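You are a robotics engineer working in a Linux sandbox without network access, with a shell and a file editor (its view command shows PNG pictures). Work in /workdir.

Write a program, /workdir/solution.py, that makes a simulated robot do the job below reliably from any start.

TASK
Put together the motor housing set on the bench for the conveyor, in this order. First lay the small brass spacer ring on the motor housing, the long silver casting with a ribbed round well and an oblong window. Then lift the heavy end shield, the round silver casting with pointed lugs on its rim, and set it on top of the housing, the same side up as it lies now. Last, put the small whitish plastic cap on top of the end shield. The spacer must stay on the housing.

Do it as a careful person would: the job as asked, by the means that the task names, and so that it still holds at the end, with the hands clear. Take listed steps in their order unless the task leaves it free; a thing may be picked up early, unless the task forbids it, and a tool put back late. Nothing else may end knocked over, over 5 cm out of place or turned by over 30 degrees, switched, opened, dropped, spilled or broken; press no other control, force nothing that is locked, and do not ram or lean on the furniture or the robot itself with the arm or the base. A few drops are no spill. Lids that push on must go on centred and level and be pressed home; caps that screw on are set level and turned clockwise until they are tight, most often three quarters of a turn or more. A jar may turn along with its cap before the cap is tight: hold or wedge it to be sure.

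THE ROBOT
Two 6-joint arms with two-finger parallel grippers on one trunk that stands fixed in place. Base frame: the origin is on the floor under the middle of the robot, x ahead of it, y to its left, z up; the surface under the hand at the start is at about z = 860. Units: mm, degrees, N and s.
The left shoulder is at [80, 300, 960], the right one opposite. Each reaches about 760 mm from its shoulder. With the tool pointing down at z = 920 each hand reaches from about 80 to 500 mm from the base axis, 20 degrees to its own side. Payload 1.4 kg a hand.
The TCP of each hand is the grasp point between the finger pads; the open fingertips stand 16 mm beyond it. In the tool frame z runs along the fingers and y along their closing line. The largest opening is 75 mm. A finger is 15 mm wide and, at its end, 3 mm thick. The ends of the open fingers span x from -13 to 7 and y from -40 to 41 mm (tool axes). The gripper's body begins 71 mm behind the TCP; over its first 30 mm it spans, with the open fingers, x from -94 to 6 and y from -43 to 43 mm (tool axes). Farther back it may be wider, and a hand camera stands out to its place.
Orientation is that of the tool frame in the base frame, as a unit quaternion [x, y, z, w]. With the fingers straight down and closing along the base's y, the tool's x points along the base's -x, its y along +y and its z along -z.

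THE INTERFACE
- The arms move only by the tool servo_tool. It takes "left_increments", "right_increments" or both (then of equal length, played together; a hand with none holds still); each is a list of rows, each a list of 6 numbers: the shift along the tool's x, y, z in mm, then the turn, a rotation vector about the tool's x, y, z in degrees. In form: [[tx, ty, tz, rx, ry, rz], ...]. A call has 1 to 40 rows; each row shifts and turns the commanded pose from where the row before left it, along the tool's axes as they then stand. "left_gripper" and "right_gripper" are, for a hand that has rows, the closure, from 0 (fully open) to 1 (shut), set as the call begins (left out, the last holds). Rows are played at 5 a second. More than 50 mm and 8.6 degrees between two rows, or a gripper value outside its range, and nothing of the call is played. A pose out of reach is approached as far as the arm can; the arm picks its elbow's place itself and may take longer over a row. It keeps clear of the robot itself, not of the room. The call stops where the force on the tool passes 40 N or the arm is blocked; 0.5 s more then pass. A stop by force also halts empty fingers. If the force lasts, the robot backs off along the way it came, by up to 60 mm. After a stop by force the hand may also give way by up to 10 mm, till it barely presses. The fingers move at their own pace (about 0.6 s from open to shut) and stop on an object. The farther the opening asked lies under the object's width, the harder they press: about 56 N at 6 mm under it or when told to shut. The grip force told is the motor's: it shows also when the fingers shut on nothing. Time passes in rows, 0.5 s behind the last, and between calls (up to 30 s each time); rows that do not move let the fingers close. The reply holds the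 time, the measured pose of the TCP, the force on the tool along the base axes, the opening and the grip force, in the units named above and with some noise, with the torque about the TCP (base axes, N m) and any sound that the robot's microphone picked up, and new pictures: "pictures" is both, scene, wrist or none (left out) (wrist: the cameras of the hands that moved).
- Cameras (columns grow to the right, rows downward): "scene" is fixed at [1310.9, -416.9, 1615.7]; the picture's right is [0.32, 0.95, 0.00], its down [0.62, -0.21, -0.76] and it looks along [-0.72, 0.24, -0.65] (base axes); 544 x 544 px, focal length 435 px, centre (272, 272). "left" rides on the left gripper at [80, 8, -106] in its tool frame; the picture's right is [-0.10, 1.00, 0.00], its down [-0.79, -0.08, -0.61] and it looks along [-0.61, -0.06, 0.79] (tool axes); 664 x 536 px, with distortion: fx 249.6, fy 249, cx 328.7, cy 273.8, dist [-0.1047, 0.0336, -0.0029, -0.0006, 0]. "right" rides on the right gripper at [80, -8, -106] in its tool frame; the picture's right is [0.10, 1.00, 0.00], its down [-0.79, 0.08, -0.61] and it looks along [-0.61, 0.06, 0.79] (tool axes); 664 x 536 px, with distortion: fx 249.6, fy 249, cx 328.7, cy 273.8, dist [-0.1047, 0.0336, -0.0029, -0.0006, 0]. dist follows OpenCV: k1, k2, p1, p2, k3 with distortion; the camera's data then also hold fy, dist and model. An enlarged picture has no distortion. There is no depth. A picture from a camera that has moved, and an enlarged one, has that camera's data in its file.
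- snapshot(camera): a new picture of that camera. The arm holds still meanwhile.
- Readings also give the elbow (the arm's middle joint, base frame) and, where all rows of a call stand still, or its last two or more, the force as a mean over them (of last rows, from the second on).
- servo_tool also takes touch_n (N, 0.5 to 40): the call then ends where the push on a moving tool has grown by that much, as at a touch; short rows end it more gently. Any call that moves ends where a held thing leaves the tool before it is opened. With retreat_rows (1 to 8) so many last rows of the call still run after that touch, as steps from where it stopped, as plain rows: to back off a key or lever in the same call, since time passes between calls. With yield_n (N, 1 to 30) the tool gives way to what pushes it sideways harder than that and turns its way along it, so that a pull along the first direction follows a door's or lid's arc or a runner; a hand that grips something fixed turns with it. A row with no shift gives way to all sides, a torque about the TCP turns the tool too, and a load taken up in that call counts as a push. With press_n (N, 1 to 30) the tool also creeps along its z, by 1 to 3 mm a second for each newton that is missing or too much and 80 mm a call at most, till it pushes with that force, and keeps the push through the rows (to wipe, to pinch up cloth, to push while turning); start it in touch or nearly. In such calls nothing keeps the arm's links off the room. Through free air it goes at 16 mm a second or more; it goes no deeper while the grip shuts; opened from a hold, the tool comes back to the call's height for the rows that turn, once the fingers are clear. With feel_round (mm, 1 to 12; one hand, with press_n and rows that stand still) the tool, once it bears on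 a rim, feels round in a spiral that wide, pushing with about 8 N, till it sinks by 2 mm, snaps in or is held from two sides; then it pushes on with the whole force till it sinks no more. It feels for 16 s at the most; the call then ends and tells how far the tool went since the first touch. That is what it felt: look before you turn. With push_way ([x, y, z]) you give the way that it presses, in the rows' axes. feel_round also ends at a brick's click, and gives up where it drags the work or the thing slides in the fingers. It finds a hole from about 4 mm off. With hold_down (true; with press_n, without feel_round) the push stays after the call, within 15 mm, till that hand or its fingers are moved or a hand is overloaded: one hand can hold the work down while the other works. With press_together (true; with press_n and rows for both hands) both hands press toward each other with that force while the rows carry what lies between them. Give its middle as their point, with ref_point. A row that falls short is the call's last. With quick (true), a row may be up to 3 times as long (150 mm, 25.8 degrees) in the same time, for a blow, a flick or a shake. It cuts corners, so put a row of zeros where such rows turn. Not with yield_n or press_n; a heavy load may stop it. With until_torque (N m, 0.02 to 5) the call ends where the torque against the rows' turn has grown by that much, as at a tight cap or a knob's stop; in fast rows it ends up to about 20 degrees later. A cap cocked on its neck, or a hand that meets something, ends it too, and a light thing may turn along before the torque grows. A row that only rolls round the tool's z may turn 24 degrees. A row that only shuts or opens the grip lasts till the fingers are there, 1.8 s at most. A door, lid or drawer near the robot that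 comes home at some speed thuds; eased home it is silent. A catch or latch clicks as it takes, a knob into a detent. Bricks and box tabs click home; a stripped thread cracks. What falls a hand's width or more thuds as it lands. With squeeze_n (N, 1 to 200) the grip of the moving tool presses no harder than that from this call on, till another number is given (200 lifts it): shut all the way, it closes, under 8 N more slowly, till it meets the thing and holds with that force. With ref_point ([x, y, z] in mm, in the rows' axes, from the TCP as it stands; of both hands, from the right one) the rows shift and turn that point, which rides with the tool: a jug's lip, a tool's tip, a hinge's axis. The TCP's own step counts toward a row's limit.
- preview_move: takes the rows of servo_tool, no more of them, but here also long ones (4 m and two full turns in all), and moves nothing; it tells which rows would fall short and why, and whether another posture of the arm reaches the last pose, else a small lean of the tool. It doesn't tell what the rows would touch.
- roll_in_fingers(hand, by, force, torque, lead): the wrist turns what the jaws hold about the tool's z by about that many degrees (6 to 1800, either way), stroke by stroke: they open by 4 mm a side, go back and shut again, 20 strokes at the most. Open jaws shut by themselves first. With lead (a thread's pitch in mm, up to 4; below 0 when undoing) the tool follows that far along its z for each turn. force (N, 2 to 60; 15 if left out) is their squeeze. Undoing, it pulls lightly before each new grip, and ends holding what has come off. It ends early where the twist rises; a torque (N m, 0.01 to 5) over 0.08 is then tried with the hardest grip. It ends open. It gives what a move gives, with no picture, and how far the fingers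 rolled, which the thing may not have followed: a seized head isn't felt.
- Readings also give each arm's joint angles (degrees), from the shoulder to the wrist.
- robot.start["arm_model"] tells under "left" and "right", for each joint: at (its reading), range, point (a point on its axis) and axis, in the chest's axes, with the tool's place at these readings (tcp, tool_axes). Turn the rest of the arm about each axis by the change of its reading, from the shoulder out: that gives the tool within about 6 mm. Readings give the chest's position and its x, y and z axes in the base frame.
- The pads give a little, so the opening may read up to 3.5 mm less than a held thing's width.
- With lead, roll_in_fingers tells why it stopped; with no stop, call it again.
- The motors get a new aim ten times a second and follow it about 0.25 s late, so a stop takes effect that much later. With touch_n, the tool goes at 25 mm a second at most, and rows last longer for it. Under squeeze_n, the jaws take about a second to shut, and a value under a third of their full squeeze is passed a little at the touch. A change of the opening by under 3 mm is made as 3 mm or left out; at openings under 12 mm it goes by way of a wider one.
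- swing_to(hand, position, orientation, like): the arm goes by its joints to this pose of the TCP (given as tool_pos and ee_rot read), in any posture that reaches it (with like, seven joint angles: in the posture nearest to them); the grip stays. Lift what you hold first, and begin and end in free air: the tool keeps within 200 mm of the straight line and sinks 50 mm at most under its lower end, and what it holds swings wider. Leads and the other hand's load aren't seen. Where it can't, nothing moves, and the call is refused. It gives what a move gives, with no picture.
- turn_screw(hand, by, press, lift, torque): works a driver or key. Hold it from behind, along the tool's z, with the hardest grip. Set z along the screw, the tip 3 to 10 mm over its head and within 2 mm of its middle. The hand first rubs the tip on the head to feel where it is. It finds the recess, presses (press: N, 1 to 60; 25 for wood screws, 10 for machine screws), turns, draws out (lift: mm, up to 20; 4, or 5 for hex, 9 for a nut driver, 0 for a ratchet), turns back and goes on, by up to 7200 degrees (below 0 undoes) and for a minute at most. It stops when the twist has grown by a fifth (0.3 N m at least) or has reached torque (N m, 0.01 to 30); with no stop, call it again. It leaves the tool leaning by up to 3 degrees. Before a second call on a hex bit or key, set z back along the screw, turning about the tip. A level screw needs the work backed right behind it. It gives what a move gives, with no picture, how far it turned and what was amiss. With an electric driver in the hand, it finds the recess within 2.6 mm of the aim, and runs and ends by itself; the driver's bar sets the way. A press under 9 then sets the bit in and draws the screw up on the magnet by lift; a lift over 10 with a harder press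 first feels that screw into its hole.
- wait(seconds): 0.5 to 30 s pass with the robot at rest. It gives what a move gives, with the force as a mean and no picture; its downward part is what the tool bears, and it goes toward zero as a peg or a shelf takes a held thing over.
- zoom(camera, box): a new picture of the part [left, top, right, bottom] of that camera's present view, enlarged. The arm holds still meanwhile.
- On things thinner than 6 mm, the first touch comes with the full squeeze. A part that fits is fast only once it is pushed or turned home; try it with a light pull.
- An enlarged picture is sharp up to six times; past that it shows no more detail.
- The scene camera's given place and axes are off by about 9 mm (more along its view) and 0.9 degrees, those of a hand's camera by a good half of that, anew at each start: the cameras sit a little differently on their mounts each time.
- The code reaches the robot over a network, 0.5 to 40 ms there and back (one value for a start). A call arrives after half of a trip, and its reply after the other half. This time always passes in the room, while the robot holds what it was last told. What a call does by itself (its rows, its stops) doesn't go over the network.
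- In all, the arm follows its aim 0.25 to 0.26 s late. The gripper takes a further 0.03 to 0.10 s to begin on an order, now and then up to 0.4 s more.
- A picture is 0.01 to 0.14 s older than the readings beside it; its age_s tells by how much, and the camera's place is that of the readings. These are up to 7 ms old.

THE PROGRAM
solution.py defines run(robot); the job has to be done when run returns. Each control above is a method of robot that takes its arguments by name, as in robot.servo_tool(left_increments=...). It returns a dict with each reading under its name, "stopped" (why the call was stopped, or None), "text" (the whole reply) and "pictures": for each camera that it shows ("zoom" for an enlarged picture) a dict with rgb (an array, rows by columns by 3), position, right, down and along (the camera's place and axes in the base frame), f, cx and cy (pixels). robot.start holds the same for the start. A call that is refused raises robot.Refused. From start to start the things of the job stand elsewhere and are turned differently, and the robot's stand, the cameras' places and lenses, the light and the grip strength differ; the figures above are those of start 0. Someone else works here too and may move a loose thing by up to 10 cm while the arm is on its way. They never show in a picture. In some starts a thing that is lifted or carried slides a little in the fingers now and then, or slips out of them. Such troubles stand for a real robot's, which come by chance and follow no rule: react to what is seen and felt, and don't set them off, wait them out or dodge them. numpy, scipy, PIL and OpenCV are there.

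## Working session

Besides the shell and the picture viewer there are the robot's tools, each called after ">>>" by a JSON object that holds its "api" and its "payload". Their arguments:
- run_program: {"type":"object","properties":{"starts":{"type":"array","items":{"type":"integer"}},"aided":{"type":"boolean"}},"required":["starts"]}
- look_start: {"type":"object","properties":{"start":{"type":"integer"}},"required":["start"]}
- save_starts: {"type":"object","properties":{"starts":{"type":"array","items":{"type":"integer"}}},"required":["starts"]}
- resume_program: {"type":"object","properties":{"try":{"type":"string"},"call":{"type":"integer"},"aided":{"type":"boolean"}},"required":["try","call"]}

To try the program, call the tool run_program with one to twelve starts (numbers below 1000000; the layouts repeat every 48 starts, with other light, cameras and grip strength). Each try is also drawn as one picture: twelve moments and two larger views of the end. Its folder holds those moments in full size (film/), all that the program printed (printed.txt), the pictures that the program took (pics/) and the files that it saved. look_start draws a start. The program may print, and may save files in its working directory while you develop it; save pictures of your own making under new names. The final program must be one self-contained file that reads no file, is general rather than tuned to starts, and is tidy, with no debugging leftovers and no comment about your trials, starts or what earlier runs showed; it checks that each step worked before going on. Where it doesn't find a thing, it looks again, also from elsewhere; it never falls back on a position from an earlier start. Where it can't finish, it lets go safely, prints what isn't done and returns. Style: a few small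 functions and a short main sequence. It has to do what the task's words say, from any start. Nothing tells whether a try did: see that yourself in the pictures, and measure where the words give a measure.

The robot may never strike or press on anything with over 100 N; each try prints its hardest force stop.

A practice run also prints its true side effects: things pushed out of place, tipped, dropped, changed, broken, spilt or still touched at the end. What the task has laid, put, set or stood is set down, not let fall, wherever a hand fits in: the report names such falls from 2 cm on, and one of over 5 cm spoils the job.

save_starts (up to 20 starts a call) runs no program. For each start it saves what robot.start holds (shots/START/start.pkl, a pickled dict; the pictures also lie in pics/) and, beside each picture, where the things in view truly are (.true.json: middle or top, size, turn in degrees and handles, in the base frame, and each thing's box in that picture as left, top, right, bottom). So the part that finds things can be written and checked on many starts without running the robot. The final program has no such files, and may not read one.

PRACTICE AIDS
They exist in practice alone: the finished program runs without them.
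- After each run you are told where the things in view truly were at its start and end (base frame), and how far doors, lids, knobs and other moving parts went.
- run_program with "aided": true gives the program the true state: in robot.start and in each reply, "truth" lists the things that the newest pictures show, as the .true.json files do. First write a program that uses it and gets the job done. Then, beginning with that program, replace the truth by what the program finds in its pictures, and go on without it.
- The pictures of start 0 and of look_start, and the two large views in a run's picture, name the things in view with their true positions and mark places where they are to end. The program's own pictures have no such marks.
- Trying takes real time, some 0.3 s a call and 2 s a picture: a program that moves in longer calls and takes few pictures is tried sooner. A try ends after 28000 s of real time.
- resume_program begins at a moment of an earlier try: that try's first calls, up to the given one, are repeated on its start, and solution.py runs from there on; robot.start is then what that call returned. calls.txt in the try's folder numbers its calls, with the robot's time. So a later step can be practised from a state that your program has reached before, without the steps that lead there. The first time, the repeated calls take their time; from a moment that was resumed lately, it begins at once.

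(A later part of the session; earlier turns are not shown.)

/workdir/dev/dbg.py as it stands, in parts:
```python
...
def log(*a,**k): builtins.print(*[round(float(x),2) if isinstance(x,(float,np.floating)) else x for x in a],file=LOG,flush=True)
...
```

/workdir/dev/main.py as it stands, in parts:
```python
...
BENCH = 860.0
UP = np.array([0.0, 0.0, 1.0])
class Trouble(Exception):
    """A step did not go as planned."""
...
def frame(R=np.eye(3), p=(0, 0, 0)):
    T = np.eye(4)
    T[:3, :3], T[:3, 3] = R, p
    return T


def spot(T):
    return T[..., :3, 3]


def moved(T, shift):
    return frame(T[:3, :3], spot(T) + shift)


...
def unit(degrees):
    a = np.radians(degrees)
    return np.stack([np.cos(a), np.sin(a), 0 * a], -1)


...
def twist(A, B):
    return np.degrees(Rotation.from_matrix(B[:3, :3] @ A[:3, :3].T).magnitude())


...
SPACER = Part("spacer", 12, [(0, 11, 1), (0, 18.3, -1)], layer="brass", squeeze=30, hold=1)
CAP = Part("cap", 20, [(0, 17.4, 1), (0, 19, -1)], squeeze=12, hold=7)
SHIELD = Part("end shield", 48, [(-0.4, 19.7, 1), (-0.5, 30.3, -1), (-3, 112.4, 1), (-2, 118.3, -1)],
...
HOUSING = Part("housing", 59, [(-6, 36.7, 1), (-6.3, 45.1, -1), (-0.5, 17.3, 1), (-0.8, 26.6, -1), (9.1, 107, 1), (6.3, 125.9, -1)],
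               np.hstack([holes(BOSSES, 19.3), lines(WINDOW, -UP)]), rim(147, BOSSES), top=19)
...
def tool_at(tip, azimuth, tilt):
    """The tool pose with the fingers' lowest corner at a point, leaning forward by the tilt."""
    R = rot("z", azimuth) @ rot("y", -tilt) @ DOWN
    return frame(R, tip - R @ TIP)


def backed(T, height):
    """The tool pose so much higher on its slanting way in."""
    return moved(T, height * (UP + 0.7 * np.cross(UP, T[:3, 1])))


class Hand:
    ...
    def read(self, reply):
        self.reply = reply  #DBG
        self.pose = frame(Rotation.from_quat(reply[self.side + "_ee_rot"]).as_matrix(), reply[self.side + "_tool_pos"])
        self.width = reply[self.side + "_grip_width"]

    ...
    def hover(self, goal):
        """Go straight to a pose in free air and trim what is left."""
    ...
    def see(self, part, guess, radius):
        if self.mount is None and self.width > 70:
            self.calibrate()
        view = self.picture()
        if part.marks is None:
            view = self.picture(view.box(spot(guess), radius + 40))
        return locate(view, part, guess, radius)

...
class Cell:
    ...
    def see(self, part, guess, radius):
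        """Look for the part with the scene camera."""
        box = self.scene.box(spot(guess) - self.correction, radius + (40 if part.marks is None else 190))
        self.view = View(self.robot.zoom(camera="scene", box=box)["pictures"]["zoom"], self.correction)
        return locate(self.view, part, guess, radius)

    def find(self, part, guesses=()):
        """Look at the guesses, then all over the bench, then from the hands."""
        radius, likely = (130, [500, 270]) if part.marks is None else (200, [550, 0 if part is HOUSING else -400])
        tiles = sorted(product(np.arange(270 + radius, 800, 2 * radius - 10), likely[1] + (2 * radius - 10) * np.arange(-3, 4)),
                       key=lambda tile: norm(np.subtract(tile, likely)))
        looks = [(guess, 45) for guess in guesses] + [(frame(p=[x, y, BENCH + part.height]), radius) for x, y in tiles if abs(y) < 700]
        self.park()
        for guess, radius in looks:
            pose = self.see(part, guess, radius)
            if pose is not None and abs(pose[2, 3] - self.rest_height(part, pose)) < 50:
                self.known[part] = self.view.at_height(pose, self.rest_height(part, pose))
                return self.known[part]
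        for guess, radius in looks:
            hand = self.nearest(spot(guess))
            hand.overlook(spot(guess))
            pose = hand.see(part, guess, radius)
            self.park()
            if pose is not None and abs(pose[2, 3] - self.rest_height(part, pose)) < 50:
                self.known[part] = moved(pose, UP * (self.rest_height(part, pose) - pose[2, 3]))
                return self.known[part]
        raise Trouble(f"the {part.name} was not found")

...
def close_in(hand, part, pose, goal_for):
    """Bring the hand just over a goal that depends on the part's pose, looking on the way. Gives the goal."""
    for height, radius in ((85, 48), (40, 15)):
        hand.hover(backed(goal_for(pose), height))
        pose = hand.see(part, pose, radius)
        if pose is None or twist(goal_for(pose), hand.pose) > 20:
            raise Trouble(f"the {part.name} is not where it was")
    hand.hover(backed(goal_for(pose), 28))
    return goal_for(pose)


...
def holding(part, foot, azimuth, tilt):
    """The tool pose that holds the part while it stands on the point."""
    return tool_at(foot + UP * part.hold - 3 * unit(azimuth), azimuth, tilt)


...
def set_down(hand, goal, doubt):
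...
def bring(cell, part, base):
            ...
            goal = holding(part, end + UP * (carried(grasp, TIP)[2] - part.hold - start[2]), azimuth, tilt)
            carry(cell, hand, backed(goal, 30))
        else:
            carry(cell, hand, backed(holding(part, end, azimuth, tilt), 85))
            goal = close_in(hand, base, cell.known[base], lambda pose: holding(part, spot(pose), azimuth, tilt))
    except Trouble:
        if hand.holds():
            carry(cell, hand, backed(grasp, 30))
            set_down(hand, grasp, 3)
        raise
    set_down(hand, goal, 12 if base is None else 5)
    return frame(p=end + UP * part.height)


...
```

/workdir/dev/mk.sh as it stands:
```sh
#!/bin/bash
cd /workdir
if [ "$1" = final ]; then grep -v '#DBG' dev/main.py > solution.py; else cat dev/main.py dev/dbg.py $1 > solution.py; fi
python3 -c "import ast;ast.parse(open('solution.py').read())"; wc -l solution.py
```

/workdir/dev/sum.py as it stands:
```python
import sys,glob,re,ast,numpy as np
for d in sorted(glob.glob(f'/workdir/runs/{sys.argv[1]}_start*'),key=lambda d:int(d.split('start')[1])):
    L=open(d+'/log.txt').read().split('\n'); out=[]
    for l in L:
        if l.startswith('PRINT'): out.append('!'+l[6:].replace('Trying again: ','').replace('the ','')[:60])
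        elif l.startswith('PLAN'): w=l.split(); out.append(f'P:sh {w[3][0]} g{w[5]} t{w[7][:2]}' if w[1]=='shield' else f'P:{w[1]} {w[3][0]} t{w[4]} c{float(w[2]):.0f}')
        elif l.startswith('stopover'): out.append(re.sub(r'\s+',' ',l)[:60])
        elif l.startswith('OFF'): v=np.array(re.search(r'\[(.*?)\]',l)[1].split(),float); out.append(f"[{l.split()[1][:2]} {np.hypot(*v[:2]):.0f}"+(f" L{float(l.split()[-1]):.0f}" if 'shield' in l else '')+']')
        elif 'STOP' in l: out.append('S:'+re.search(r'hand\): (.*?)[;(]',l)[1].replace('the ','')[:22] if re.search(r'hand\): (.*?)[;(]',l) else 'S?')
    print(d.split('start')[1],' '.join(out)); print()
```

```bash
cd /workdir; python3 - <<'E'
s=open('dev/main.py').read()
def rep(a,b):
    global s
    assert s.count(a)==1,(s.count(a),a)
    s=s.replace(a,b)
rep('''        radius, likely = (130, [500, 270]) if part.marks is None else (200, [550, 0 if part is HOUSING else -400])
        tiles = sorted(product(np.arange(270 + radius, 800, 2 * radius - 10), likely[1] + (2 * radius - 10) * np.arange(-3, 4)),
                       key=lambda tile: norm(np.subtract(tile, likely)))
        looks = [(guess, 45) for guess in guesses] + [(frame(p=[x, y, BENCH + part.height]), radius) for x, y in tiles if abs(y) < 700]
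''','''        radius, likely = (130, [400, 270]) if part.marks is None else (200, [570, 60 if part is HOUSING else -380])
        tiles = likely + (2 * radius - 10) * np.array(sorted(product((0, 1), range(-3, 4)), key=norm))
        looks = [(guess, 45) for guess in guesses]
        looks += [(frame(p=[x, y, BENCH + part.height]), radius) for x, y in tiles if x < 800 and abs(y) < 750]
''')
rep('''    for height, radius in ((85, 48), (40, 15)):
        hand.hover(backed(goal_for(pose), height))
        pose = hand.see(part, pose, radius)
        if pose is None or twist(goal_for(pose), hand.pose) > 20:
            raise Trouble(f"the {part.name} is not where it was")
    hand.hover(backed(goal_for(pose), 28))
    return goal_for(pose)
''','''    goal, seen = goal_for(pose), pose
    for height, radius in ((85, 48), (40, 15)):
        hand.hover(backed(goal, height))
        seen = hand.see(part, seen, radius)
        if seen is None or twist(seen, pose) > 20:
            raise Trouble(f"the {part.name} is not where it was")
        play = Rotation.from_matrix(pose[:3, :3] @ seen[:3, :3].T).as_rotvec(degrees=True)   # of the wrist, unread
        old = goal  #DBG
        goal = goal_for(seen)
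        goal = moved(goal, np.cross(np.radians(play.clip(-6, 6)), spot(goal) - spot(hand.pose)))
        log('CLOSE', part.name, height, 'play', play, 'shift', spot(goal) - spot(old), 'corr', spot(goal) - spot(goal_for(seen)))  #DBG
    hand.hover(backed(goal, 28))
    return goal
''')
rep("return tool_at(foot + UP * part.hold - 3 * unit(azimuth), azimuth, tilt)","return tool_at(foot + UP * part.hold, azimuth, tilt)")
rep("squeeze=12, hold=7)","squeeze=12, hold=12)")
rep("set_down(hand, goal, 12 if base is None else 5)","set_down(hand, goal, 15 if base is None else 9)")
rep("            set_down(hand, grasp, 3)","            set_down(hand, grasp, 7)")
open('dev/main.py','w').write(s)
E
dev/mk.sh
```

```text
914 solution.py
```

>>> {"api": "run_program", "payload": {"starts": [19,6,7,9,12,15,16,17,18,20,21,22], "aided": true}}

```text
start 19: the program ran to its end; ended at 324 s after 238 calls; force stops 0; side effects: none; picture: runs/037_start19/film.png
truly, at the start (base frame, mm): twelve millimetre brass spacer middle [373.0, 494.0, 866.0], turned -73.0 degrees; motor housing middle [645.0, 240.0, 899.0], turned 8.0 degrees; end shield middle [490.0, -179.0, 884.0], turned 52.0 degrees; blanking cap middle [570.0, 562.0, 870.0], turned -5.0 degrees; steel pinion middle [640.0, -500.0, 871.0], turned -90.0 degrees
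truly, at the end (base frame, mm): motor housing middle [645.0, 240.0, 899.0], turned 8.0 degrees; end shield middle [684.0, 239.0, 962.0], turned -8.0 degrees; blanking cap middle [683.0, 236.0, 996.0], turned -43.0 degrees
truly, parts that move: kitchen scale tare button slides from 0 (shut) to 2 (open) mm: -0 at the start, -0 to -0 on the way, -0 at the end; line switch turns from -45 (shut) to 45 (open) degrees: 0 at the start, 0 to 0 on the way, 0 at the end; end zone switch turns from -45 (shut) to 45 (open) degrees: 0 at the start, 0 to 0 on the way, 0 at the end; index button slides from 0 (shut) to 4 (open) mm: -0 at the start, -0 to -0 on the way, -0 at the end; mains switch turns from -45 (shut) to 45 (open) degrees: 45 at the start, 45 to 45 on the way, 45 at the end; press button slides from 0 (shut) to 4 (open) mm: -0 at the start, -0 to -0 on the way, -0 at the end; gauge plunger slides from 0 (shut) to 35 (open) mm: -0 at the start, -0 to -0 on the way, -0 at the end; heater start button slides from 0 (shut) to 4 (open) mm: -0 at the start, -0 to -0 on the way, -0 at the end
Trying again: the spacer is not where it was.
Trying again: the end shield is not where it was.
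Done.

start 6: the program ran to its end; ended at 309 s after 227 calls; force stops 0; side effects: none; picture: runs/037_start6/film.png
truly, at the start (base frame, mm): twelve millimetre brass spacer middle [500.0, 72.0, 866.0], turned -96.0 degrees; motor housing middle [519.0, -131.0, 899.0], turned -4.0 degrees; end shield middle [596.0, -496.0, 884.0], turned 0.0 degrees; blanking cap middle [711.0, 110.0, 870.0], turned 130.0 degrees; kitchen scale tare button middle [654.0, 495.0, 879.0], slid to -0.0 (shut 0.0, open 2.0); kitchen scale middle [740.0, 550.0, 869.0], turned -90.0 degrees; ball bearing middle [828.0, 192.0, 872.0], turned -90.0 degrees
truly, at the end (base frame, mm): motor housing middle [519.0, -131.0, 899.0], turned -4.0 degrees; end shield middle [563.0, -135.0, 962.0], turned -19.0 degrees; blanking cap middle [560.0, -143.0, 996.0], turned 147.0 degrees
truly, parts that move: kitchen scale tare button slides from 0 (shut) to 2 (open) mm: -0 at the start, -0 to -0 on the way, -0 at the end; gauge plunger slides from 0 (shut) to 35 (open) mm: -0 at the start, -0 to -0 on the way, -0 at the end; heater start button slides from 0 (shut) to 4 (open) mm: -0 at the start, -0 to -0 on the way, -0 at the end; mains switch turns from -45 (shut) to 45 (open) degrees: 45 at the start, 45 to 45 on the way, 45 at the end; end zone switch turns from -45 (shut) to 45 (open) degrees: 0 at the start, 0 to 0 on the way, 0 at the end; line switch turns from -45 (shut) to 45 (open) degrees: 0 at the start, 0 to 0 on the way, 0 at the end
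Done.

start 7: the program ran to its end; ended at 341 s after 240 calls; force stops 0; side effects: none; picture: runs/037_start7/film.png
truly, at the start (base frame, mm): twelve millimetre brass spacer middle [462.0, 86.0, 866.0], turned -89.0 degrees; motor housing middle [608.0, -149.0, 899.0], turned 5.0 degrees; end shield middle [574.0, -488.0, 884.0], turned -90.0 degrees; blanking cap middle [611.0, 190.0, 870.0], turned -105.0 degrees; kitchen scale tare button middle [654.0, 545.0, 879.0], slid to -0.0 (shut 0.0, open 2.0); ball bearing middle [828.0, 190.0, 872.0], turned -90.0 degrees
truly, at the end (base frame, mm): motor housing middle [608.0, -149.0, 899.0], turned 5.0 degrees; end shield middle [656.0, -146.0, 962.0], turned -86.0 degrees; blanking cap middle [653.0, -145.0, 996.0], turned -147.0 degrees
truly, parts that move: kitchen scale tare button slides from 0 (shut) to 2 (open) mm: -0 at the start, -0 to -0 on the way, -0 at the end; gauge plunger slides from 0 (shut) to 35 (open) mm: -0 at the start, -0 to -0 on the way, -0 at the end; index button slides from 0 (shut) to 4 (open) mm: -0 at the start, -0 to -0 on the way, -0 at the end; emergency stop slides from 0 (shut) to 8 (open) mm: 0 at the start, 0 to 0 on the way, 0 at the end; press button slides from 0 (shut) to 4 (open) mm: -0 at the start, -0 to -0 on the way, -0 at the end
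Trying again: the spacer is not where it was.
Trying again: the part did not stay in the hand.
Done.

start 9: the program ran to its end; ended at 264 s after 202 calls; force stops 0; side effects: none; picture: runs/037_start9/film.png
truly, at the start (base frame, mm): twelve millimetre brass spacer middle [371.0, 45.0, 866.0], turned 142.0 degrees; motor housing middle [576.0, -171.0, 899.0], turned -178.0 degrees; end shield middle [517.0, -513.0, 884.0], turned -95.0 degrees; blanking cap middle [609.0, 49.0, 870.0], turned 61.0 degrees; kitchen scale tare button middle [604.0, 495.0, 879.0], slid to -0.0 (shut 0.0, open 2.0); kitchen scale middle [690.0, 550.0, 869.0], turned -90.0 degrees; ball bearing middle [778.0, 153.0, 872.0], turned -90.0 degrees; ball bearing middle [778.0, 58.0, 872.0], turned -70.0 degrees
truly, at the end (base frame, mm): motor housing middle [576.0, -171.0, 899.0], turned -178.0 degrees; end shield middle [533.0, -176.0, 962.0], turned -107.0 degrees; blanking cap middle [523.0, -179.0, 996.0], turned 96.0 degrees
truly, parts that move: kitchen scale tare button slides from 0 (shut) to 2 (open) mm: -0 at the start, -0 to -0 on the way, -0 at the end; gauge plunger slides from 0 (shut) to 35 (open) mm: -0 at the start, -0 to -0 on the way, -0 at the end; end zone switch turns from -45 (shut) to 45 (open) degrees: 0 at the start, 0 to 0 on the way, 0 at the end
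Trying again: the spacer is not where it was.
Done.

start 12: the program ran to its end; ended at 264 s after 192 calls; force stops 0; side effects: none; picture: runs/037_start12/film.png
truly, at the start (base frame, mm): twelve millimetre brass spacer middle [473.0, 188.0, 866.0], turned -147.0 degrees; motor housing middle [557.0, -77.0, 899.0], turned 0.0 degrees; end shield middle [550.0, -445.0, 884.0], turned 180.0 degrees; blanking cap middle [609.0, 300.0, 870.0], turned -123.0 degrees; kitchen scale tare button middle [654.0, 545.0, 879.0], slid to -0.0 (shut 0.0, open 2.0); ball bearing middle [828.0, 271.0, 872.0], turned -90.0 degrees; ball bearing middle [828.0, 176.0, 872.0], turned -70.0 degrees
truly, at the end (base frame, mm): motor housing middle [557.0, -77.0, 899.0], turned 0.0 degrees; end shield middle [597.0, -82.0, 962.0], turned 140.0 degrees; blanking cap middle [600.0, -78.0, 996.0], turned -161.0 degrees
truly, parts that move: kitchen scale tare button slides from 0 (shut) to 2 (open) mm: -0 at the start, -0 to -0 on the way, -0 at the end; gauge plunger slides from 0 (shut) to 35 (open) mm: -0 at the start, -0 to -0 on the way, -0 at the end; heater start button slides from 0 (shut) to 4 (open) mm: -0 at the start, -0 to -0 on the way, -0 at the end
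Done.

start 15: the program ran to its end; ended at 402 s after 271 calls; force stops 0; side effects: none; picture: runs/037_start15/film.png
truly, at the start (base frame, mm): twelve millimetre brass spacer middle [448.0, 127.0, 866.0], turned 148.0 degrees; motor housing middle [610.0, -153.0, 899.0], turned -176.0 degrees; end shield middle [428.0, -519.0, 884.0], turned 176.0 degrees; blanking cap middle [586.0, 174.0, 870.0], turned -65.0 degrees; kitchen scale middle [690.0, 500.0, 869.0], turned -90.0 degrees; ball bearing middle [778.0, 212.0, 872.0], turned -90.0 degrees; ball bearing middle [778.0, 117.0, 872.0], turned -70.0 degrees; bearing tray middle [820.0, 164.0, 877.0], turned -90.0 degrees
truly, at the end (base frame, mm): twelve millimetre brass spacer middle [559.0, -158.0, 923.0], turned 100.0 degrees; motor housing middle [610.0, -153.0, 899.0], turned -177.0 degrees; end shield middle [560.0, -166.0, 962.0], turned -178.0 degrees; blanking cap middle [556.0, -161.0, 996.0], turned -85.0 degrees
truly, parts that move: kitchen scale tare button slides from 0 (shut) to 2 (open) mm: -0 at the start, -0 to -0 on the way, -0 at the end; gauge plunger slides from 0 (shut) to 35 (open) mm: -0 at the start, -0 to -0 on the way, -0 at the end; heater start button slides from 0 (shut) to 4 (open) mm: -0 at the start, -0 to -0 on the way, -0 at the end
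Trying again: the arm was stopped on its way.
Trying again: the part did not stay in the hand.
Trying again: the spacer did not come up with the hand.
Trying again: the spacer did not come up with the hand.
Done.

start 16: the program ran to its end; ended at 307 s after 219 calls; force stops 0; side effects: none; picture: runs/037_start16/film.png
truly, at the start (base frame, mm): twelve millimetre brass spacer middle [452.0, 138.0, 866.0], turned -97.0 degrees; motor housing middle [464.0, -118.0, 899.0], turned 8.0 degrees; end shield middle [547.0, -462.0, 884.0], turned -91.0 degrees; blanking cap middle [669.0, 111.0, 870.0], turned 145.0 degrees; kitchen scale tare button middle [604.0, 495.0, 879.0], slid to -0.0 (shut 0.0, open 2.0); kitchen scale middle [690.0, 550.0, 869.0], turned -90.0 degrees; ball bearing middle [778.0, 204.0, 872.0], turned -90.0 degrees; ball bearing middle [778.0, 109.0, 872.0], turned -70.0 degrees; bearing tray middle [820.0, 156.0, 877.0], turned -90.0 degrees
truly, at the end (base frame, mm): motor housing middle [464.0, -118.0, 899.0], turned 8.0 degrees; end shield middle [512.0, -117.0, 962.0], turned -97.0 degrees; blanking cap middle [502.0, -112.0, 996.0], turned 122.0 degrees
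truly, parts that move: kitchen scale tare button slides from 0 (shut) to 2 (open) mm: -0 at the start, -0 to -0 on the way, -0 at the end; gauge plunger slides from 0 (shut) to 35 (open) mm: -0 at the start, -0 to -0 on the way, -0 at the end; heater start button slides from 0 (shut) to 4 (open) mm: -0 at the start, -0 to -0 on the way, -0 at the end; mains switch turns from -45 (shut) to 45 (open) degrees: 45 at the start, 45 to 45 on the way, 45 at the end; end zone switch turns from -45 (shut) to 45 (open) degrees: 0 at the start, 0 to 0 on the way, 0 at the end; line switch turns from -45 (shut) to 45 (open) degrees: 0 at the start, 0 to 0 on the way, 0 at the end
Trying again: the end shield did not follow the hand.
Done.

start 17: the program ran to its end; ended at 347 s after 214 calls; force stops 0; side effects: none; picture: runs/037_start17/film.png
truly, at the start (base frame, mm): twelve millimetre brass spacer middle [438.0, 308.0, 866.0], turned -88.0 degrees; motor housing middle [708.0, 134.0, 899.0], turned 177.0 degrees; end shield middle [507.0, -289.0, 884.0], turned 6.0 degrees; blanking cap middle [646.0, 437.0, 870.0], turned 159.0 degrees; kitchen scale tare button middle [604.0, 645.0, 879.0], slid to -0.0 (shut 0.0, open 2.0); ball bearing middle [816.0, 383.0, 872.0], turned -70.0 degrees
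truly, at the end (base frame, mm): motor housing middle [708.0, 134.0, 899.0], turned 177.0 degrees; end shield middle [664.0, 140.0, 962.0], turned -2.0 degrees; blanking cap middle [669.0, 133.0, 996.0], turned 128.0 degrees
truly, parts that move: kitchen scale tare button slides from 0 (shut) to 2 (open) mm: -0 at the start, -0 to -0 on the way, -0 at the end; end zone switch turns from -45 (shut) to 45 (open) degrees: 0 at the start, 0 to 0 on the way, 0 at the end; line switch turns from -45 (shut) to 45 (open) degrees: 0 at the start, 0 to 0 on the way, 0 at the end; index button slides from 0 (shut) to 4 (open) mm: -0 at the start, -0 to -0 on the way, -0 at the end; mains switch turns from -45 (shut) to 45 (open) degrees: 45 at the start, 45 to 45 on the way, 45 at the end; gauge plunger slides from 0 (shut) to 35 (open) mm: -0 at the start, -0 to -0 on the way, -0 at the end; heater start button slides from 0 (shut) to 4 (open) mm: -0 at the start, -0 to -0 on the way, -0 at the end
Done.

start 18: the program ran to its end; ended at 263 s after 201 calls; force stops 0; side effects: none; picture: runs/037_start18/film.png
truly, at the start (base frame, mm): twelve millimetre brass spacer middle [550.0, 378.0, 866.0], turned -118.0 degrees; motor housing middle [654.0, 34.0, 899.0], turned 173.0 degrees; end shield middle [548.0, -356.0, 884.0], turned -82.0 degrees; blanking cap middle [654.0, 291.0, 870.0], turned -35.0 degrees; kitchen scale middle [690.0, 600.0, 869.0], turned -90.0 degrees
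truly, at the end (base frame, mm): motor housing middle [654.0, 34.0, 899.0], turned 173.0 degrees; end shield middle [614.0, 37.0, 962.0], turned -103.0 degrees; blanking cap middle [608.0, 39.0, 996.0], turned -64.0 degrees
truly, parts that move: kitchen scale tare button slides from 0 (shut) to 2 (open) mm: -0 at the start, -0 to -0 on the way, -0 at the end; heater start button slides from 0 (shut) to 4 (open) mm: -0 at the start, -0 to -0 on the way, -0 at the end; line switch turns from -45 (shut) to 45 (open) degrees: 0 at the start, 0 to 0 on the way, 0 at the end; end zone switch turns from -45 (shut) to 45 (open) degrees: 0 at the start, 0 to 0 on the way, 0 at the end; gauge plunger slides from 0 (shut) to 35 (open) mm: -0 at the start, -0 to -0 on the way, -0 at the end; mains switch turns from -45 (shut) to 45 (open) degrees: 45 at the start, 45 to 45 on the way, 45 at the end
Done.

start 20: the program ran to its end; ended at 404 s after 254 calls; force stops 0; side effects: blanking cap was let fall 2 cm into its place; picture: runs/037_start20/film.png
truly, at the start (base frame, mm): twelve millimetre brass spacer middle [500.0, 385.0, 866.0], turned -103.0 degrees; motor housing middle [687.0, 29.0, 899.0], turned -178.0 degrees; end shield middle [563.0, -404.0, 884.0], turned -180.0 degrees; blanking cap middle [599.0, 230.0, 870.0], turned -124.0 degrees; kitchen scale tare button middle [604.0, 545.0, 879.0], slid to -0.0 (shut 0.0, open 2.0); kitchen scale middle [690.0, 600.0, 869.0], turned -90.0 degrees
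truly, at the end (base frame, mm): motor housing middle [687.0, 29.0, 899.0], turned -178.0 degrees; end shield middle [646.0, 20.0, 962.0], turned 180.0 degrees; blanking cap middle [646.0, 25.0, 996.0], turned -147.0 degrees
truly, parts that move: kitchen scale tare button slides from 0 (shut) to 2 (open) mm: -0 at the start, -0 to -0 on the way, -0 at the end; heater start button slides from 0 (shut) to 4 (open) mm: -0 at the start, -0 to -0 on the way, -0 at the end; line switch turns from -45 (shut) to 45 (open) degrees: 0 at the start, 0 to 0 on the way, 0 at the end; end zone switch turns from -45 (shut) to 45 (open) degrees: 0 at the start, 0 to 0 on the way, 0 at the end; index button slides from 0 (shut) to 4 (open) mm: -0 at the start, -0 to -0 on the way, -0 at the end; mains switch turns from -45 (shut) to 45 (open) degrees: 45 at the start, 45 to 45 on the way, 45 at the end; gauge plunger slides from 0 (shut) to 35 (open) mm: -0 at the start, -0 to -0 on the way, -0 at the end; emergency stop slides from 0 (shut) to 8 (open) mm: 0 at the start, 0 to 0 on the way, 0 at the end
Trying again: the spacer is not where it was.
Done.

start 21: the program ran to its end; ended at 276 s after 208 calls; force stops 0; side effects: none; picture: runs/037_start21/film.png
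truly, at the start (base frame, mm): twelve millimetre brass spacer middle [561.0, 162.0, 866.0], turned -6.0 degrees; motor housing middle [557.0, -29.0, 899.0], turned 0.0 degrees; end shield middle [621.0, -436.0, 884.0], turned 71.0 degrees; blanking cap middle [635.0, 257.0, 870.0], turned -98.0 degrees; kitchen scale tare button middle [654.0, 545.0, 879.0], slid to -0.0 (shut 0.0, open 2.0); ball bearing middle [828.0, 319.0, 872.0], turned -90.0 degrees; ball bearing middle [828.0, 224.0, 872.0], turned -70.0 degrees
truly, at the end (base frame, mm): twelve millimetre brass spacer middle [595.0, -27.0, 923.0], turned 15.0 degrees; motor housing middle [557.0, -29.0, 899.0], turned 0.0 degrees; end shield middle [596.0, -32.0, 962.0], turned 91.0 degrees; blanking cap middle [603.0, -34.0, 996.0], turned -130.0 degrees
truly, parts that move: kitchen scale tare button slides from 0 (shut) to 2 (open) mm: -0 at the start, -0 to -0 on the way, -0 at the end; gauge plunger slides from 0 (shut) to 35 (open) mm: -0 at the start, -0 to -0 on the way, -0 at the end; emergency stop slides from 0 (shut) to 8 (open) mm: 0 at the start, 0 to 0 on the way, 0 at the end; heater start button slides from 0 (shut) to 4 (open) mm: -0 at the start, -0 to -0 on the way, -0 at the end
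Trying again: the end shield did not follow the hand.
Done.

start 22: the program ran to its end; ended at 365 s after 221 calls; force stops 0; side effects: none; picture: runs/037_start22/film.png
truly, at the start (base frame, mm): twelve millimetre brass spacer middle [496.0, 160.0, 866.0], turned 85.0 degrees; motor housing middle [557.0, -135.0, 899.0], turned 0.0 degrees; end shield middle [616.0, -498.0, 884.0], turned 88.0 degrees; blanking cap middle [602.0, 59.0, 870.0], turned -115.0 degrees; kitchen scale tare button middle [654.0, 495.0, 879.0], slid to -0.0 (shut 0.0, open 2.0); kitchen scale middle [740.0, 550.0, 869.0], turned -90.0 degrees; ball bearing middle [828.0, 213.0, 872.0], turned -90.0 degrees
truly, at the end (base frame, mm): motor housing middle [557.0, -135.0, 899.0], turned 0.0 degrees; end shield middle [599.0, -143.0, 962.0], turned 104.0 degrees; blanking cap middle [603.0, -144.0, 996.0], turned -97.0 degrees
truly, parts that move: kitchen scale tare button slides from 0 (shut) to 2 (open) mm: -0 at the start, -0 to -0 on the way, -0 at the end; gauge plunger slides from 0 (shut) to 35 (open) mm: -0 at the start, -0 to -0 on the way, -0 at the end
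Done.
```

```bash
cd /workdir; python3 dev/sum.py 037; grep -h "CLOSE.* 40 " runs/037*/log.txt | sed 's/  */ /g' | awk '{print}' | shuf -n 30 --random-source=dev/main.py | cut -c1-120
```

```text
6 [sp 214] P:spacer r t36 c31 [sp 5] [sh 360 L1] P:sh r g112 t40 [sh 239 L20] P:sh r g293 t44 [sh 13 L1] P:sh r g293 t36 [sh 6 L1] [ca 286] stopover 74.58 [540. 90. 860.] direct inf P:cap l t52 c41 [ca 226] P:cap r t48 c30 [ca 5] !Done.

7 [sp 288] P:spacer r t40 c25 !spacer is not where it was. [sp 282] P:spacer r t40 c29 S:held thing left tool !part did not stay in hand. [sp 254] P:spacer r t40 c37 [sp 6] [sh 348 L1] P:sh r g182 t32 [sh 249 L20] P:sh r g0 t44 [sh 1 L1] [ca 332] stopover 36.94 [450. 60. 860.] direct inf P:cap l t28 c12 [ca 282] P:cap r t48 c25 [ca 1] !Done.

9 [sp 271] P:spacer r t32 c13 !spacer is not where it was. [sp 203] P:spacer r t36 c26 [sp 4] [sh 333 L1] P:sh r g182 t32 [sh 245 L20] P:sh r g0 t44 [sh 14 L1] P:sh r g238 t40 [sh 3 L1] [ca 234] P:cap r t56 c79 [ca 6] !Done.

12 [sp 285] P:spacer r t44 c37 [sp 9] [sh 363 L1] P:sh r g293 t32 [sh 247 L19] P:sh r g112 t36 [sh 17 L1] P:sh l g56 t52 [sh 1 L1] [ca 371] P:cap l t56 c64 [ca 1] !Done.

15 [sp 303] P:spacer r t36 c14 S:held thing left tool !arm was stopped on its way. [sp 31] P:spacer r t36 c18 S:held thing left tool !part did not stay in hand. [sp 69] P:spacer r t36 c21 S:held thing left tool !spacer did not come up with hand. [sp 75] P:spacer r t36 c22 S:held thing left tool !spacer did not come up with hand. [sp 81] P:spacer r t36 c24 [sp 9] [sh 380 L2] P:sh r g238 t28 [sh 251 L18] P:sh r g56 t32 [sh 9 L1] [ca 332] P:cap r t56 c71 [ca 4] !Done.

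16 [sp 254] P:spacer r t36 c16 [sp 7] [sh 348 L0] P:sh r g182 t32 S:held thing left tool !end shield did not follow hand. [sh 348 L0] P:sh r g182 t32 [sh 241 L20] P:sh r g0 t44 [sh 11 L0] P:sh r g238 t40 [sh 3 L0] [ca 275] P:cap l t52 c35 [ca 7] !Done.

17 [sp 281] P:spacer l t44 c47 [sp 7] [sh 452 L1] P:sh r g56 t52 [sh 339 L1] P:sh l g56 t48 [sh 244 L18] P:sh l g238 t52 [sh 17 L0] P:sh l g112 t48 [sh 2 L0] [ca 299] P:cap l t52 c43 [ca 5] !Done.

18 [sp 337] P:spacer l t40 c32 [sp 3] [sh 398 L1] P:sh r g182 t36 [sh 246 L20] P:sh r g0 t48 [sh 2 L1] [ca 253] P:cap l t48 c30 [ca 3] !Done.

19 [sp 394] P:spacer l t44 c40 !spacer is not where it was. [sp 343] P:spacer l t44 c46 [sp 6] [sh 461 L0] P:sh l g56 t52 !end shield is not where it was. [sh 461 L0] P:sh r g112 t52 [sh 269 L20] P:sh r g293 t52 [sh 120 L0] P:sh l g238 t40 [sh 11 L0] [ca 341] P:cap l t52 c38 [ca 2] !Done.

20 [sp 381] P:spacer l t44 c55 !spacer is not where it was. [sp 464] P:spacer l t44 c56 [sp 13] P:spacer l t44 c88 [sp 4] [sh 430 L0] P:sh r g238 t48 [sh 257 L17] P:sh r g56 t52 [sh 17 L1] P:sh l g293 t52 [sh 4 L1] [ca 208] P:cap l t52 c52 [ca 2] !Done.

21 [sp 194] P:spacer l t44 c47 [sp 6] [sh 412 L1] P:sh r g0 t44 [sh 246 L19] P:sh r g182 t44 S:held thing left tool !end shield did not follow hand. [sh 251 L18] P:sh r g182 t44 [sh 12 L1] P:sh r g56 t44 [sh 1 L1] [ca 286] P:cap l t52 c39 [ca 3] !Done.

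22 [sp 307] P:spacer r t44 c40 [sp 8] [sh 359 L1] P:sh r g0 t36 [sh 251 L18] P:sh r g182 t48 [sh 21 L1] P:sh r g182 t44 [sh 7 L1] [ca 196] stopover 48.99 [540. 120. 860.] direct 137.48 P:cap l t48 c28 [ca 268] P:cap r t48 c22 [ca 2] !Done.

CLOSE end shield 40 play [ 2.1 -0.7 -2.7] shift [0.1 1.3 1.4] corr [0.6 0.2 0.4]
CLOSE end shield 40 play [-2.1 -0.2 1.6] shift [0.6 0.8 0. ] corr [ 0.5 -0.8 0.6]
CLOSE end shield 40 play [ 1.5 1. -1.8] shift [-0.2 -2.5 1.5] corr [-0.8 0.1 -0.6]
CLOSE spacer 40 play [ 2.7 -3.3 0. ] shift [ 0.1 -1.2 -1. ] corr [2.3 1.9 1.9]
CLOSE cap 40 play [-4.3 2. 0. ] shift [-1.4 3.3 1.3] corr [-1.2 -2.7 -2.6]
CLOSE spacer 40 play [-6.3 -3.5 -0. ] shift [1.4 4.3 1.5] corr [ 2.2 -3.8 0.8]
CLOSE spacer 40 play [-3.9 -8.3 0.4] shift [-2.9 4.8 4.3] corr [ 3.8 -2.4 0.4]
CLOSE spacer 40 play [-2.1 0.7 -0. ] shift [-0. 0.8 -1.2] corr [-0.4 -1.4 -0.4]
CLOSE end shield 40 play [-1.5 3.5 2.3] shift [ 5.6 -5.1 -0.4] corr [-1.5 0.2 -1.4]
CLOSE housing 40 play [ 2.4 1.1 -0.9] shift [-2.2 2.2 0.5] corr [-0.6 1.3 -0.1]
CLOSE end shield 40 play [-2.1 3.9 -0. ] shift [-0.7 -3.7 1.8] corr [-2.4 -1.3 -2.1]
CLOSE end shield 40 play [-3.6 -4.5 -0.3] shift [-0.7 -1.9 0.3] corr [ 3.3 -2.7 1.2]
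CLOSE housing 40 play [-0.7 -0. 1.6] shift [0.5 0.5 0.1] corr [-0.3 0.3 -0.1]
CLOSE end shield 40 play [-2.6 1.9 0.5] shift [-0.7 -0.5 3.3] corr [-1.3 -1.5 -1.6]
CLOSE spacer 40 play [-0.6 -0.7 -0. ] shift [-3.7 -1.8 -3.5] corr [ 0.6 -0.5 0.2]
CLOSE end shield 40 play [-1.4 4.5 0.3] shift [ 0. -2. 2.6] corr [-2.7 -0.7 -2.3]
CLOSE end shield 40 play [-0.8 2.1 0.2] shift [-2.4 -3.7 0.5] corr [-1.4 -0.5 -0.7]
CLOSE end shield 40 play [-2.7 -4.8 -1.1] shift [-0.6 -1.3 0.8] corr [ 3.1 -2.3 2.3]
CLOSE end shield 40 play [ 0.9 3.2 -0.6] shift [ 0.8 -1. 2.5] corr [-1.8 0.4 -0.7]
CLOSE housing 40 play [-3.6 -4.3 0.6] shift [-0.3 -0.3 0.6] corr [ 2.8 -2.2 1. ]
CLOSE cap 40 play [0.7 0.4 0. ] shift [0.5 2.2 1.5] corr [-0.2 0.5 -0.2]
CLOSE spacer 40 play [ 2.7 -0.6 -0.1] shift [5.1 2.8 2.8] corr [0.5 1.9 1.2]
CLOSE end shield 40 play [ 0. -1.1 0.9] shift [ 0.3 0.3 -0.4] corr [0.6 0.4 0.5]
CLOSE spacer 40 play [ 2.4 -3.5 0.1] shift [0.3 1.6 6. ] corr [2.2 1.5 2.1]
CLOSE cap 40 play [-0.1 3. 0. ] shift [-3.4 1.4 1.1] corr [-1.9 -0.1 -1.4]
CLOSE end shield 40 play [-0.5 -0.6 0.3] shift [-0.2 -0.5 0.5] corr [ 0.5 -0.2 0.4]
CLOSE end shield 40 play [ 2. -1.7 -1.7] shift [-0.7 0.2 0.2] corr [0.7 0.7 0.1]
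CLOSE cap 40 play [ 0.2 8. -0. ] shift [0.2 0.2 0.7] corr [-3.8 0.1 -1.9]
CLOSE end shield 40 play [ 6. 1.8 -3.7] shift [-0.1 -2.1 2.5] corr [-1.2 2.4 -0.8]
CLOSE cap 40 play [-3.1 0.7 0. ] shift [ 0.8 -0.9 1.4] corr [-0.5 -2. -0.7]
```

```bash
cd /workdir; awk '/PLAN cap/{n++} n>=1' runs/037_start20/log.txt | cut -c1-260 | sed 's/rot \[[^]]*\] ff \[[^]]*\]//; s/dq \[[^]]*\]//' | head -60
```

```text
PLAN cap 51.6 left 52 -2.72 -4.93 [591.6 232.1 860. ] [639.   29.2 986. ]
  t=340.6 l  goal [ 480.1  251.8 1037.4] err [ -8.8 -16.7  -9.2]  lag 6  F [0.3, -0.2, 2.4] w 74.9 g 0.0 
  t=342.0 l  goal [524.9 243.9 972.4] err [ 3.  -1.7 -0.8]  lag 8  F [-5.3, -1.3, 0.4] w 74.9 g 0.1 
  t=342.7 l  goal [524.9 243.9 972.4] err [ 2.6 -1.   0.5]  lag 7  F [7.6, -1.7, 0.8] w 74.9 g 0.1 
  t=343.5 l  goal [524.9 243.9 972.4] err [ 1.1 -0.4  1.4]  lag 7  F [4.8, -1.0, 0.4] w 74.9 g 0.1 
 LOC 42 cap from [396. 278. 969.] at [603.3 230.1 872.7] d [11.7 -2.  -7.3] lean 0.76 yaw -0.0 score 0.76 hub 0.76 [0.49, 0.76, 0.21, 0.15, 0.15]
CLOSE cap 85 play [ 0.9 -1.   0. ] shift [13.3 -0.5 -6.4] corr [1.6 1.4 1. ]
  t=347.2 l  goal [569.1 237.9 921. ] err [ 0.4 -1.4 -0.2]  lag 8  F [-6.1, 1.0, 0.3] w 74.9 g 0.0 
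 LOC 43 cap from [440. 272. 918.] at [603.6 228.  874.2] d [ 0.3 -2.1  1.5] lean 2.18 yaw -0.0 score 0.61 hub 0.61 [0.61, 0.36, 0.42, 0.19, -0.1]
CLOSE cap 40 play [ 0.9 -2.4 -0. ] shift [ 0.4 -3.   1.5] corr [1.7 0.6 1. ]
  t=350.3 l  goal [577.8 233.5 910.5] err [ 0.2 -0.3 -1.4]  lag 7  F [-4.1, 1.1, 1.0] w 74.9 g 0.0 
  t=352.4 l grip goal [579.8 232.9 911.2] err [0. 0. 0.]  lag 7  F [-4.1, 1.7, -0.2] w 62.0 g 0.0 
  t=354.4 l  goal [597.1 230.1 876.5] err [ 1.6 -1.1  0.4]  lag 7  F [-4.4, 1.1, 0.8] w 62.0 g 0.0 
  t=358.1 l grip goal [600.6 227.8 878.4] err [0. 0. 0.]  lag 8  F [-3.6, 1.4, 0.5] w 37.1 g 10.9 
  t=359.4 l  goal [597.1 230.1 907.5] err [ 0.8 -1.2 -0. ]  lag 11  F [-0.4, 0.4, -3.4] w 37.1 g 10.4 
VIA [597.9 228.9 907.5] [497.9 278.9 993. ] [ 580.3   63.1 1098.4] 217.68
  t=361.6 l  goal [497.9 278.9 993. ] err [0.4 3.  2.6]  lag 5  F [3.0, -0.8, 0.5] w 37.1 g 10.6 
  t=364.8 l  goal [ 580.3   63.1 1098.4] err [-16.7  -1.4  -4. ]  lag 7  F [-11.1, 6.0, -6.3] w 37.1 g 10.0 
  t=365.5 l  goal [ 580.3   63.1 1098.4] err [-1.  -1.7 -0.3]  lag 12  F [-8.1, 2.6, -5.0] w 37.1 g 9.5 
 LOC 44 end shield from [ 469.  139. 1095.] at [647.6  26.5 981.2] d [ 8.6 -2.7 -4.8] lean 1.1 yaw 179.94 score 0.73 hub 0.83 [0.8, 0.16, 0.25, 0.18, 0.17, 0.8, 0.18]
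CLOSE end shield 85 play [ 0.6 -1.3  0.1] shift [10.8 -1.6 -3.7] corr [2.1 1.  1.1]
  t=368.9 l  goal [ 618.3   45.7 1049.7] err [-0.1 -1.7  3.4]  lag 14  F [0.4, -1.2, -0.2] w 37.1 g 10.0 
  t=369.7 l  goal [ 618.3   45.7 1049.7] err [ 0.7 -0.2  3.5]  lag 12  F [10.0, -4.7, 5.0] w 37.1 g 10.2 
  t=370.4 l  goal [ 618.3   45.7 1049.7] err [ 1.1  0.1 -2.6]  lag 12  F [-4.6, 2.2, -2.5] w 37.1 g 9.6 
  t=371.1 l  goal [ 618.3   45.7 1049.7] err [-0.2  0.6  1.2]  lag 12  F [6.4, -2.9, 3.2] w 37.1 g 10.1 
 LOC 45 end shield from [ 508.  123. 1047.] at [648.2  25.8 982.7] d [ 0.6 -0.7  1.5] lean 1.16 yaw 179.99 score 0.62 hub 0.76 [0.75, 0.75, 0.06, 0.13, 0.75, 0.75, 0.75]
CLOSE end shield 40 play [ 0.7 -1.4  0. ] shift [-0.6 -1.2  0.8] corr [1.  0.5 0.4]
  t=374.0 l  goal [ 625.    40.3 1038.4] err [ 2.6 -1.8 -3.5]  lag 10  F [7.3, -2.4, 2.7] w 37.1 g 9.9 
  t=374.8 l  goal [ 625.    40.3 1038.4] err [-0.9  0.1 -7.1]  lag 13  F [9.3, -3.7, 2.5] w 37.1 g 10.0 
  t=375.5 l  goal [ 625.    40.3 1038.4] err [-0.2  0.8 -2.1]  lag 11  F [6.7, -2.4, 1.1] w 37.1 g 10.0 
  t=376.3 l  goal [ 625.    40.3 1038.4] err [-0.5  0.6  0.4]  lag 10  F [-7.2, 3.4, -5.2] w 37.1 g 9.8 
  t=378.1 l  goal [ 638.4   32.6 1016.4] err [-0.3 -0.4  5.9]  lag 14  F [-8.5, 4.0, -2.5] w 37.1 g 10.6 
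  t=380.2 l  goal [ 642.    30.5 1001.4] err [ 1.6 -1.8  5.6]  lag 11  F [2.8, -0.3, 0.7] w 37.1 g 9.9 
  t=382.4 l  goal [ 643.6   28.7 1007. ] err [ 0.8 -1.1  7.6]  lag 10  F [1.8, -0.3, -0.1] w 37.1 g 9.4 
  t=384.5 l  goal [ 644.4   27.6 1014.6] err [ 0.5 -0.7 17.8]  lag 16  F [0.1, -0.1, 0.4] w 37.1 g 9.7 
  t=386.6 l  goal [ 644.9   26.9 1032.4] err [ 0.2 -0.4  0.4]  lag 10  F [0.5, -0.2, -1.7] w 37.1 g 10.4 
  t=389.0 l grip goal [ 645.1   26.4 1041.7] err [0. 0. 0.]  lag 10  F [-2.4, 0.8, -1.1] w 62.0 g 0.1 
  t=390.9 l  goal [ 617.8   42.1 1086.7] err [-0.6 -0.5  3.7]  lag 13  F [7.1, -3.6, 2.8] w 62.0 g 0.1 
  t=393.5 l grip goal [ 617.2   40.8 1090.6] err [0. 0. 0.]  lag 14  F [-0.6, -0.4, -0.9] w 74.9 g 0.0 
  t=402.1 l  goal [ 100.8  531.5 1096.8] err [ 17.4  11.3 -15.2]  lag 12  F [1.2, 2.1, 3.3] w 74.9 g 0.0 
 LOC 46 end shield from [ 152.  588. 1749.] at [644.4  23.2 978.3] d [ 5.4 -6.  -7.7] lean 0.33 yaw -179.96 score 0.64 hub 0.34 [0.54, 0.27, 0.2, 0.26, 0.22, 0.54, 0.27]
  t=403.7 l  goal [ 100.8  531.5 1096.8] err [ 0.6 -1.7 -1.2]  lag 11  F [2.8, 0.5, -1.9] w 74.9 g 0.0 
 LOC 47 cap from [ 152.  588. 1749.] at [650.1  16.7 987.4] d [ 11.1 -12.5 -18.6] lean 0.62 yaw -0.0 score 0.81 hub 0.81 [0.81, 0.27, 0.39, 0.19, 0.16]
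OFF cap [-1.6  1.9 20. ]
   TRUTH [('cap', [646.0, 25.0, 996.0], -147.0, 0), ('shield', [646.0, 20.0, 962.0], 180.0, 0), ('housing', [687.0, 29.0, 899.0], -178.0, 0)]
PRINT Done.
```

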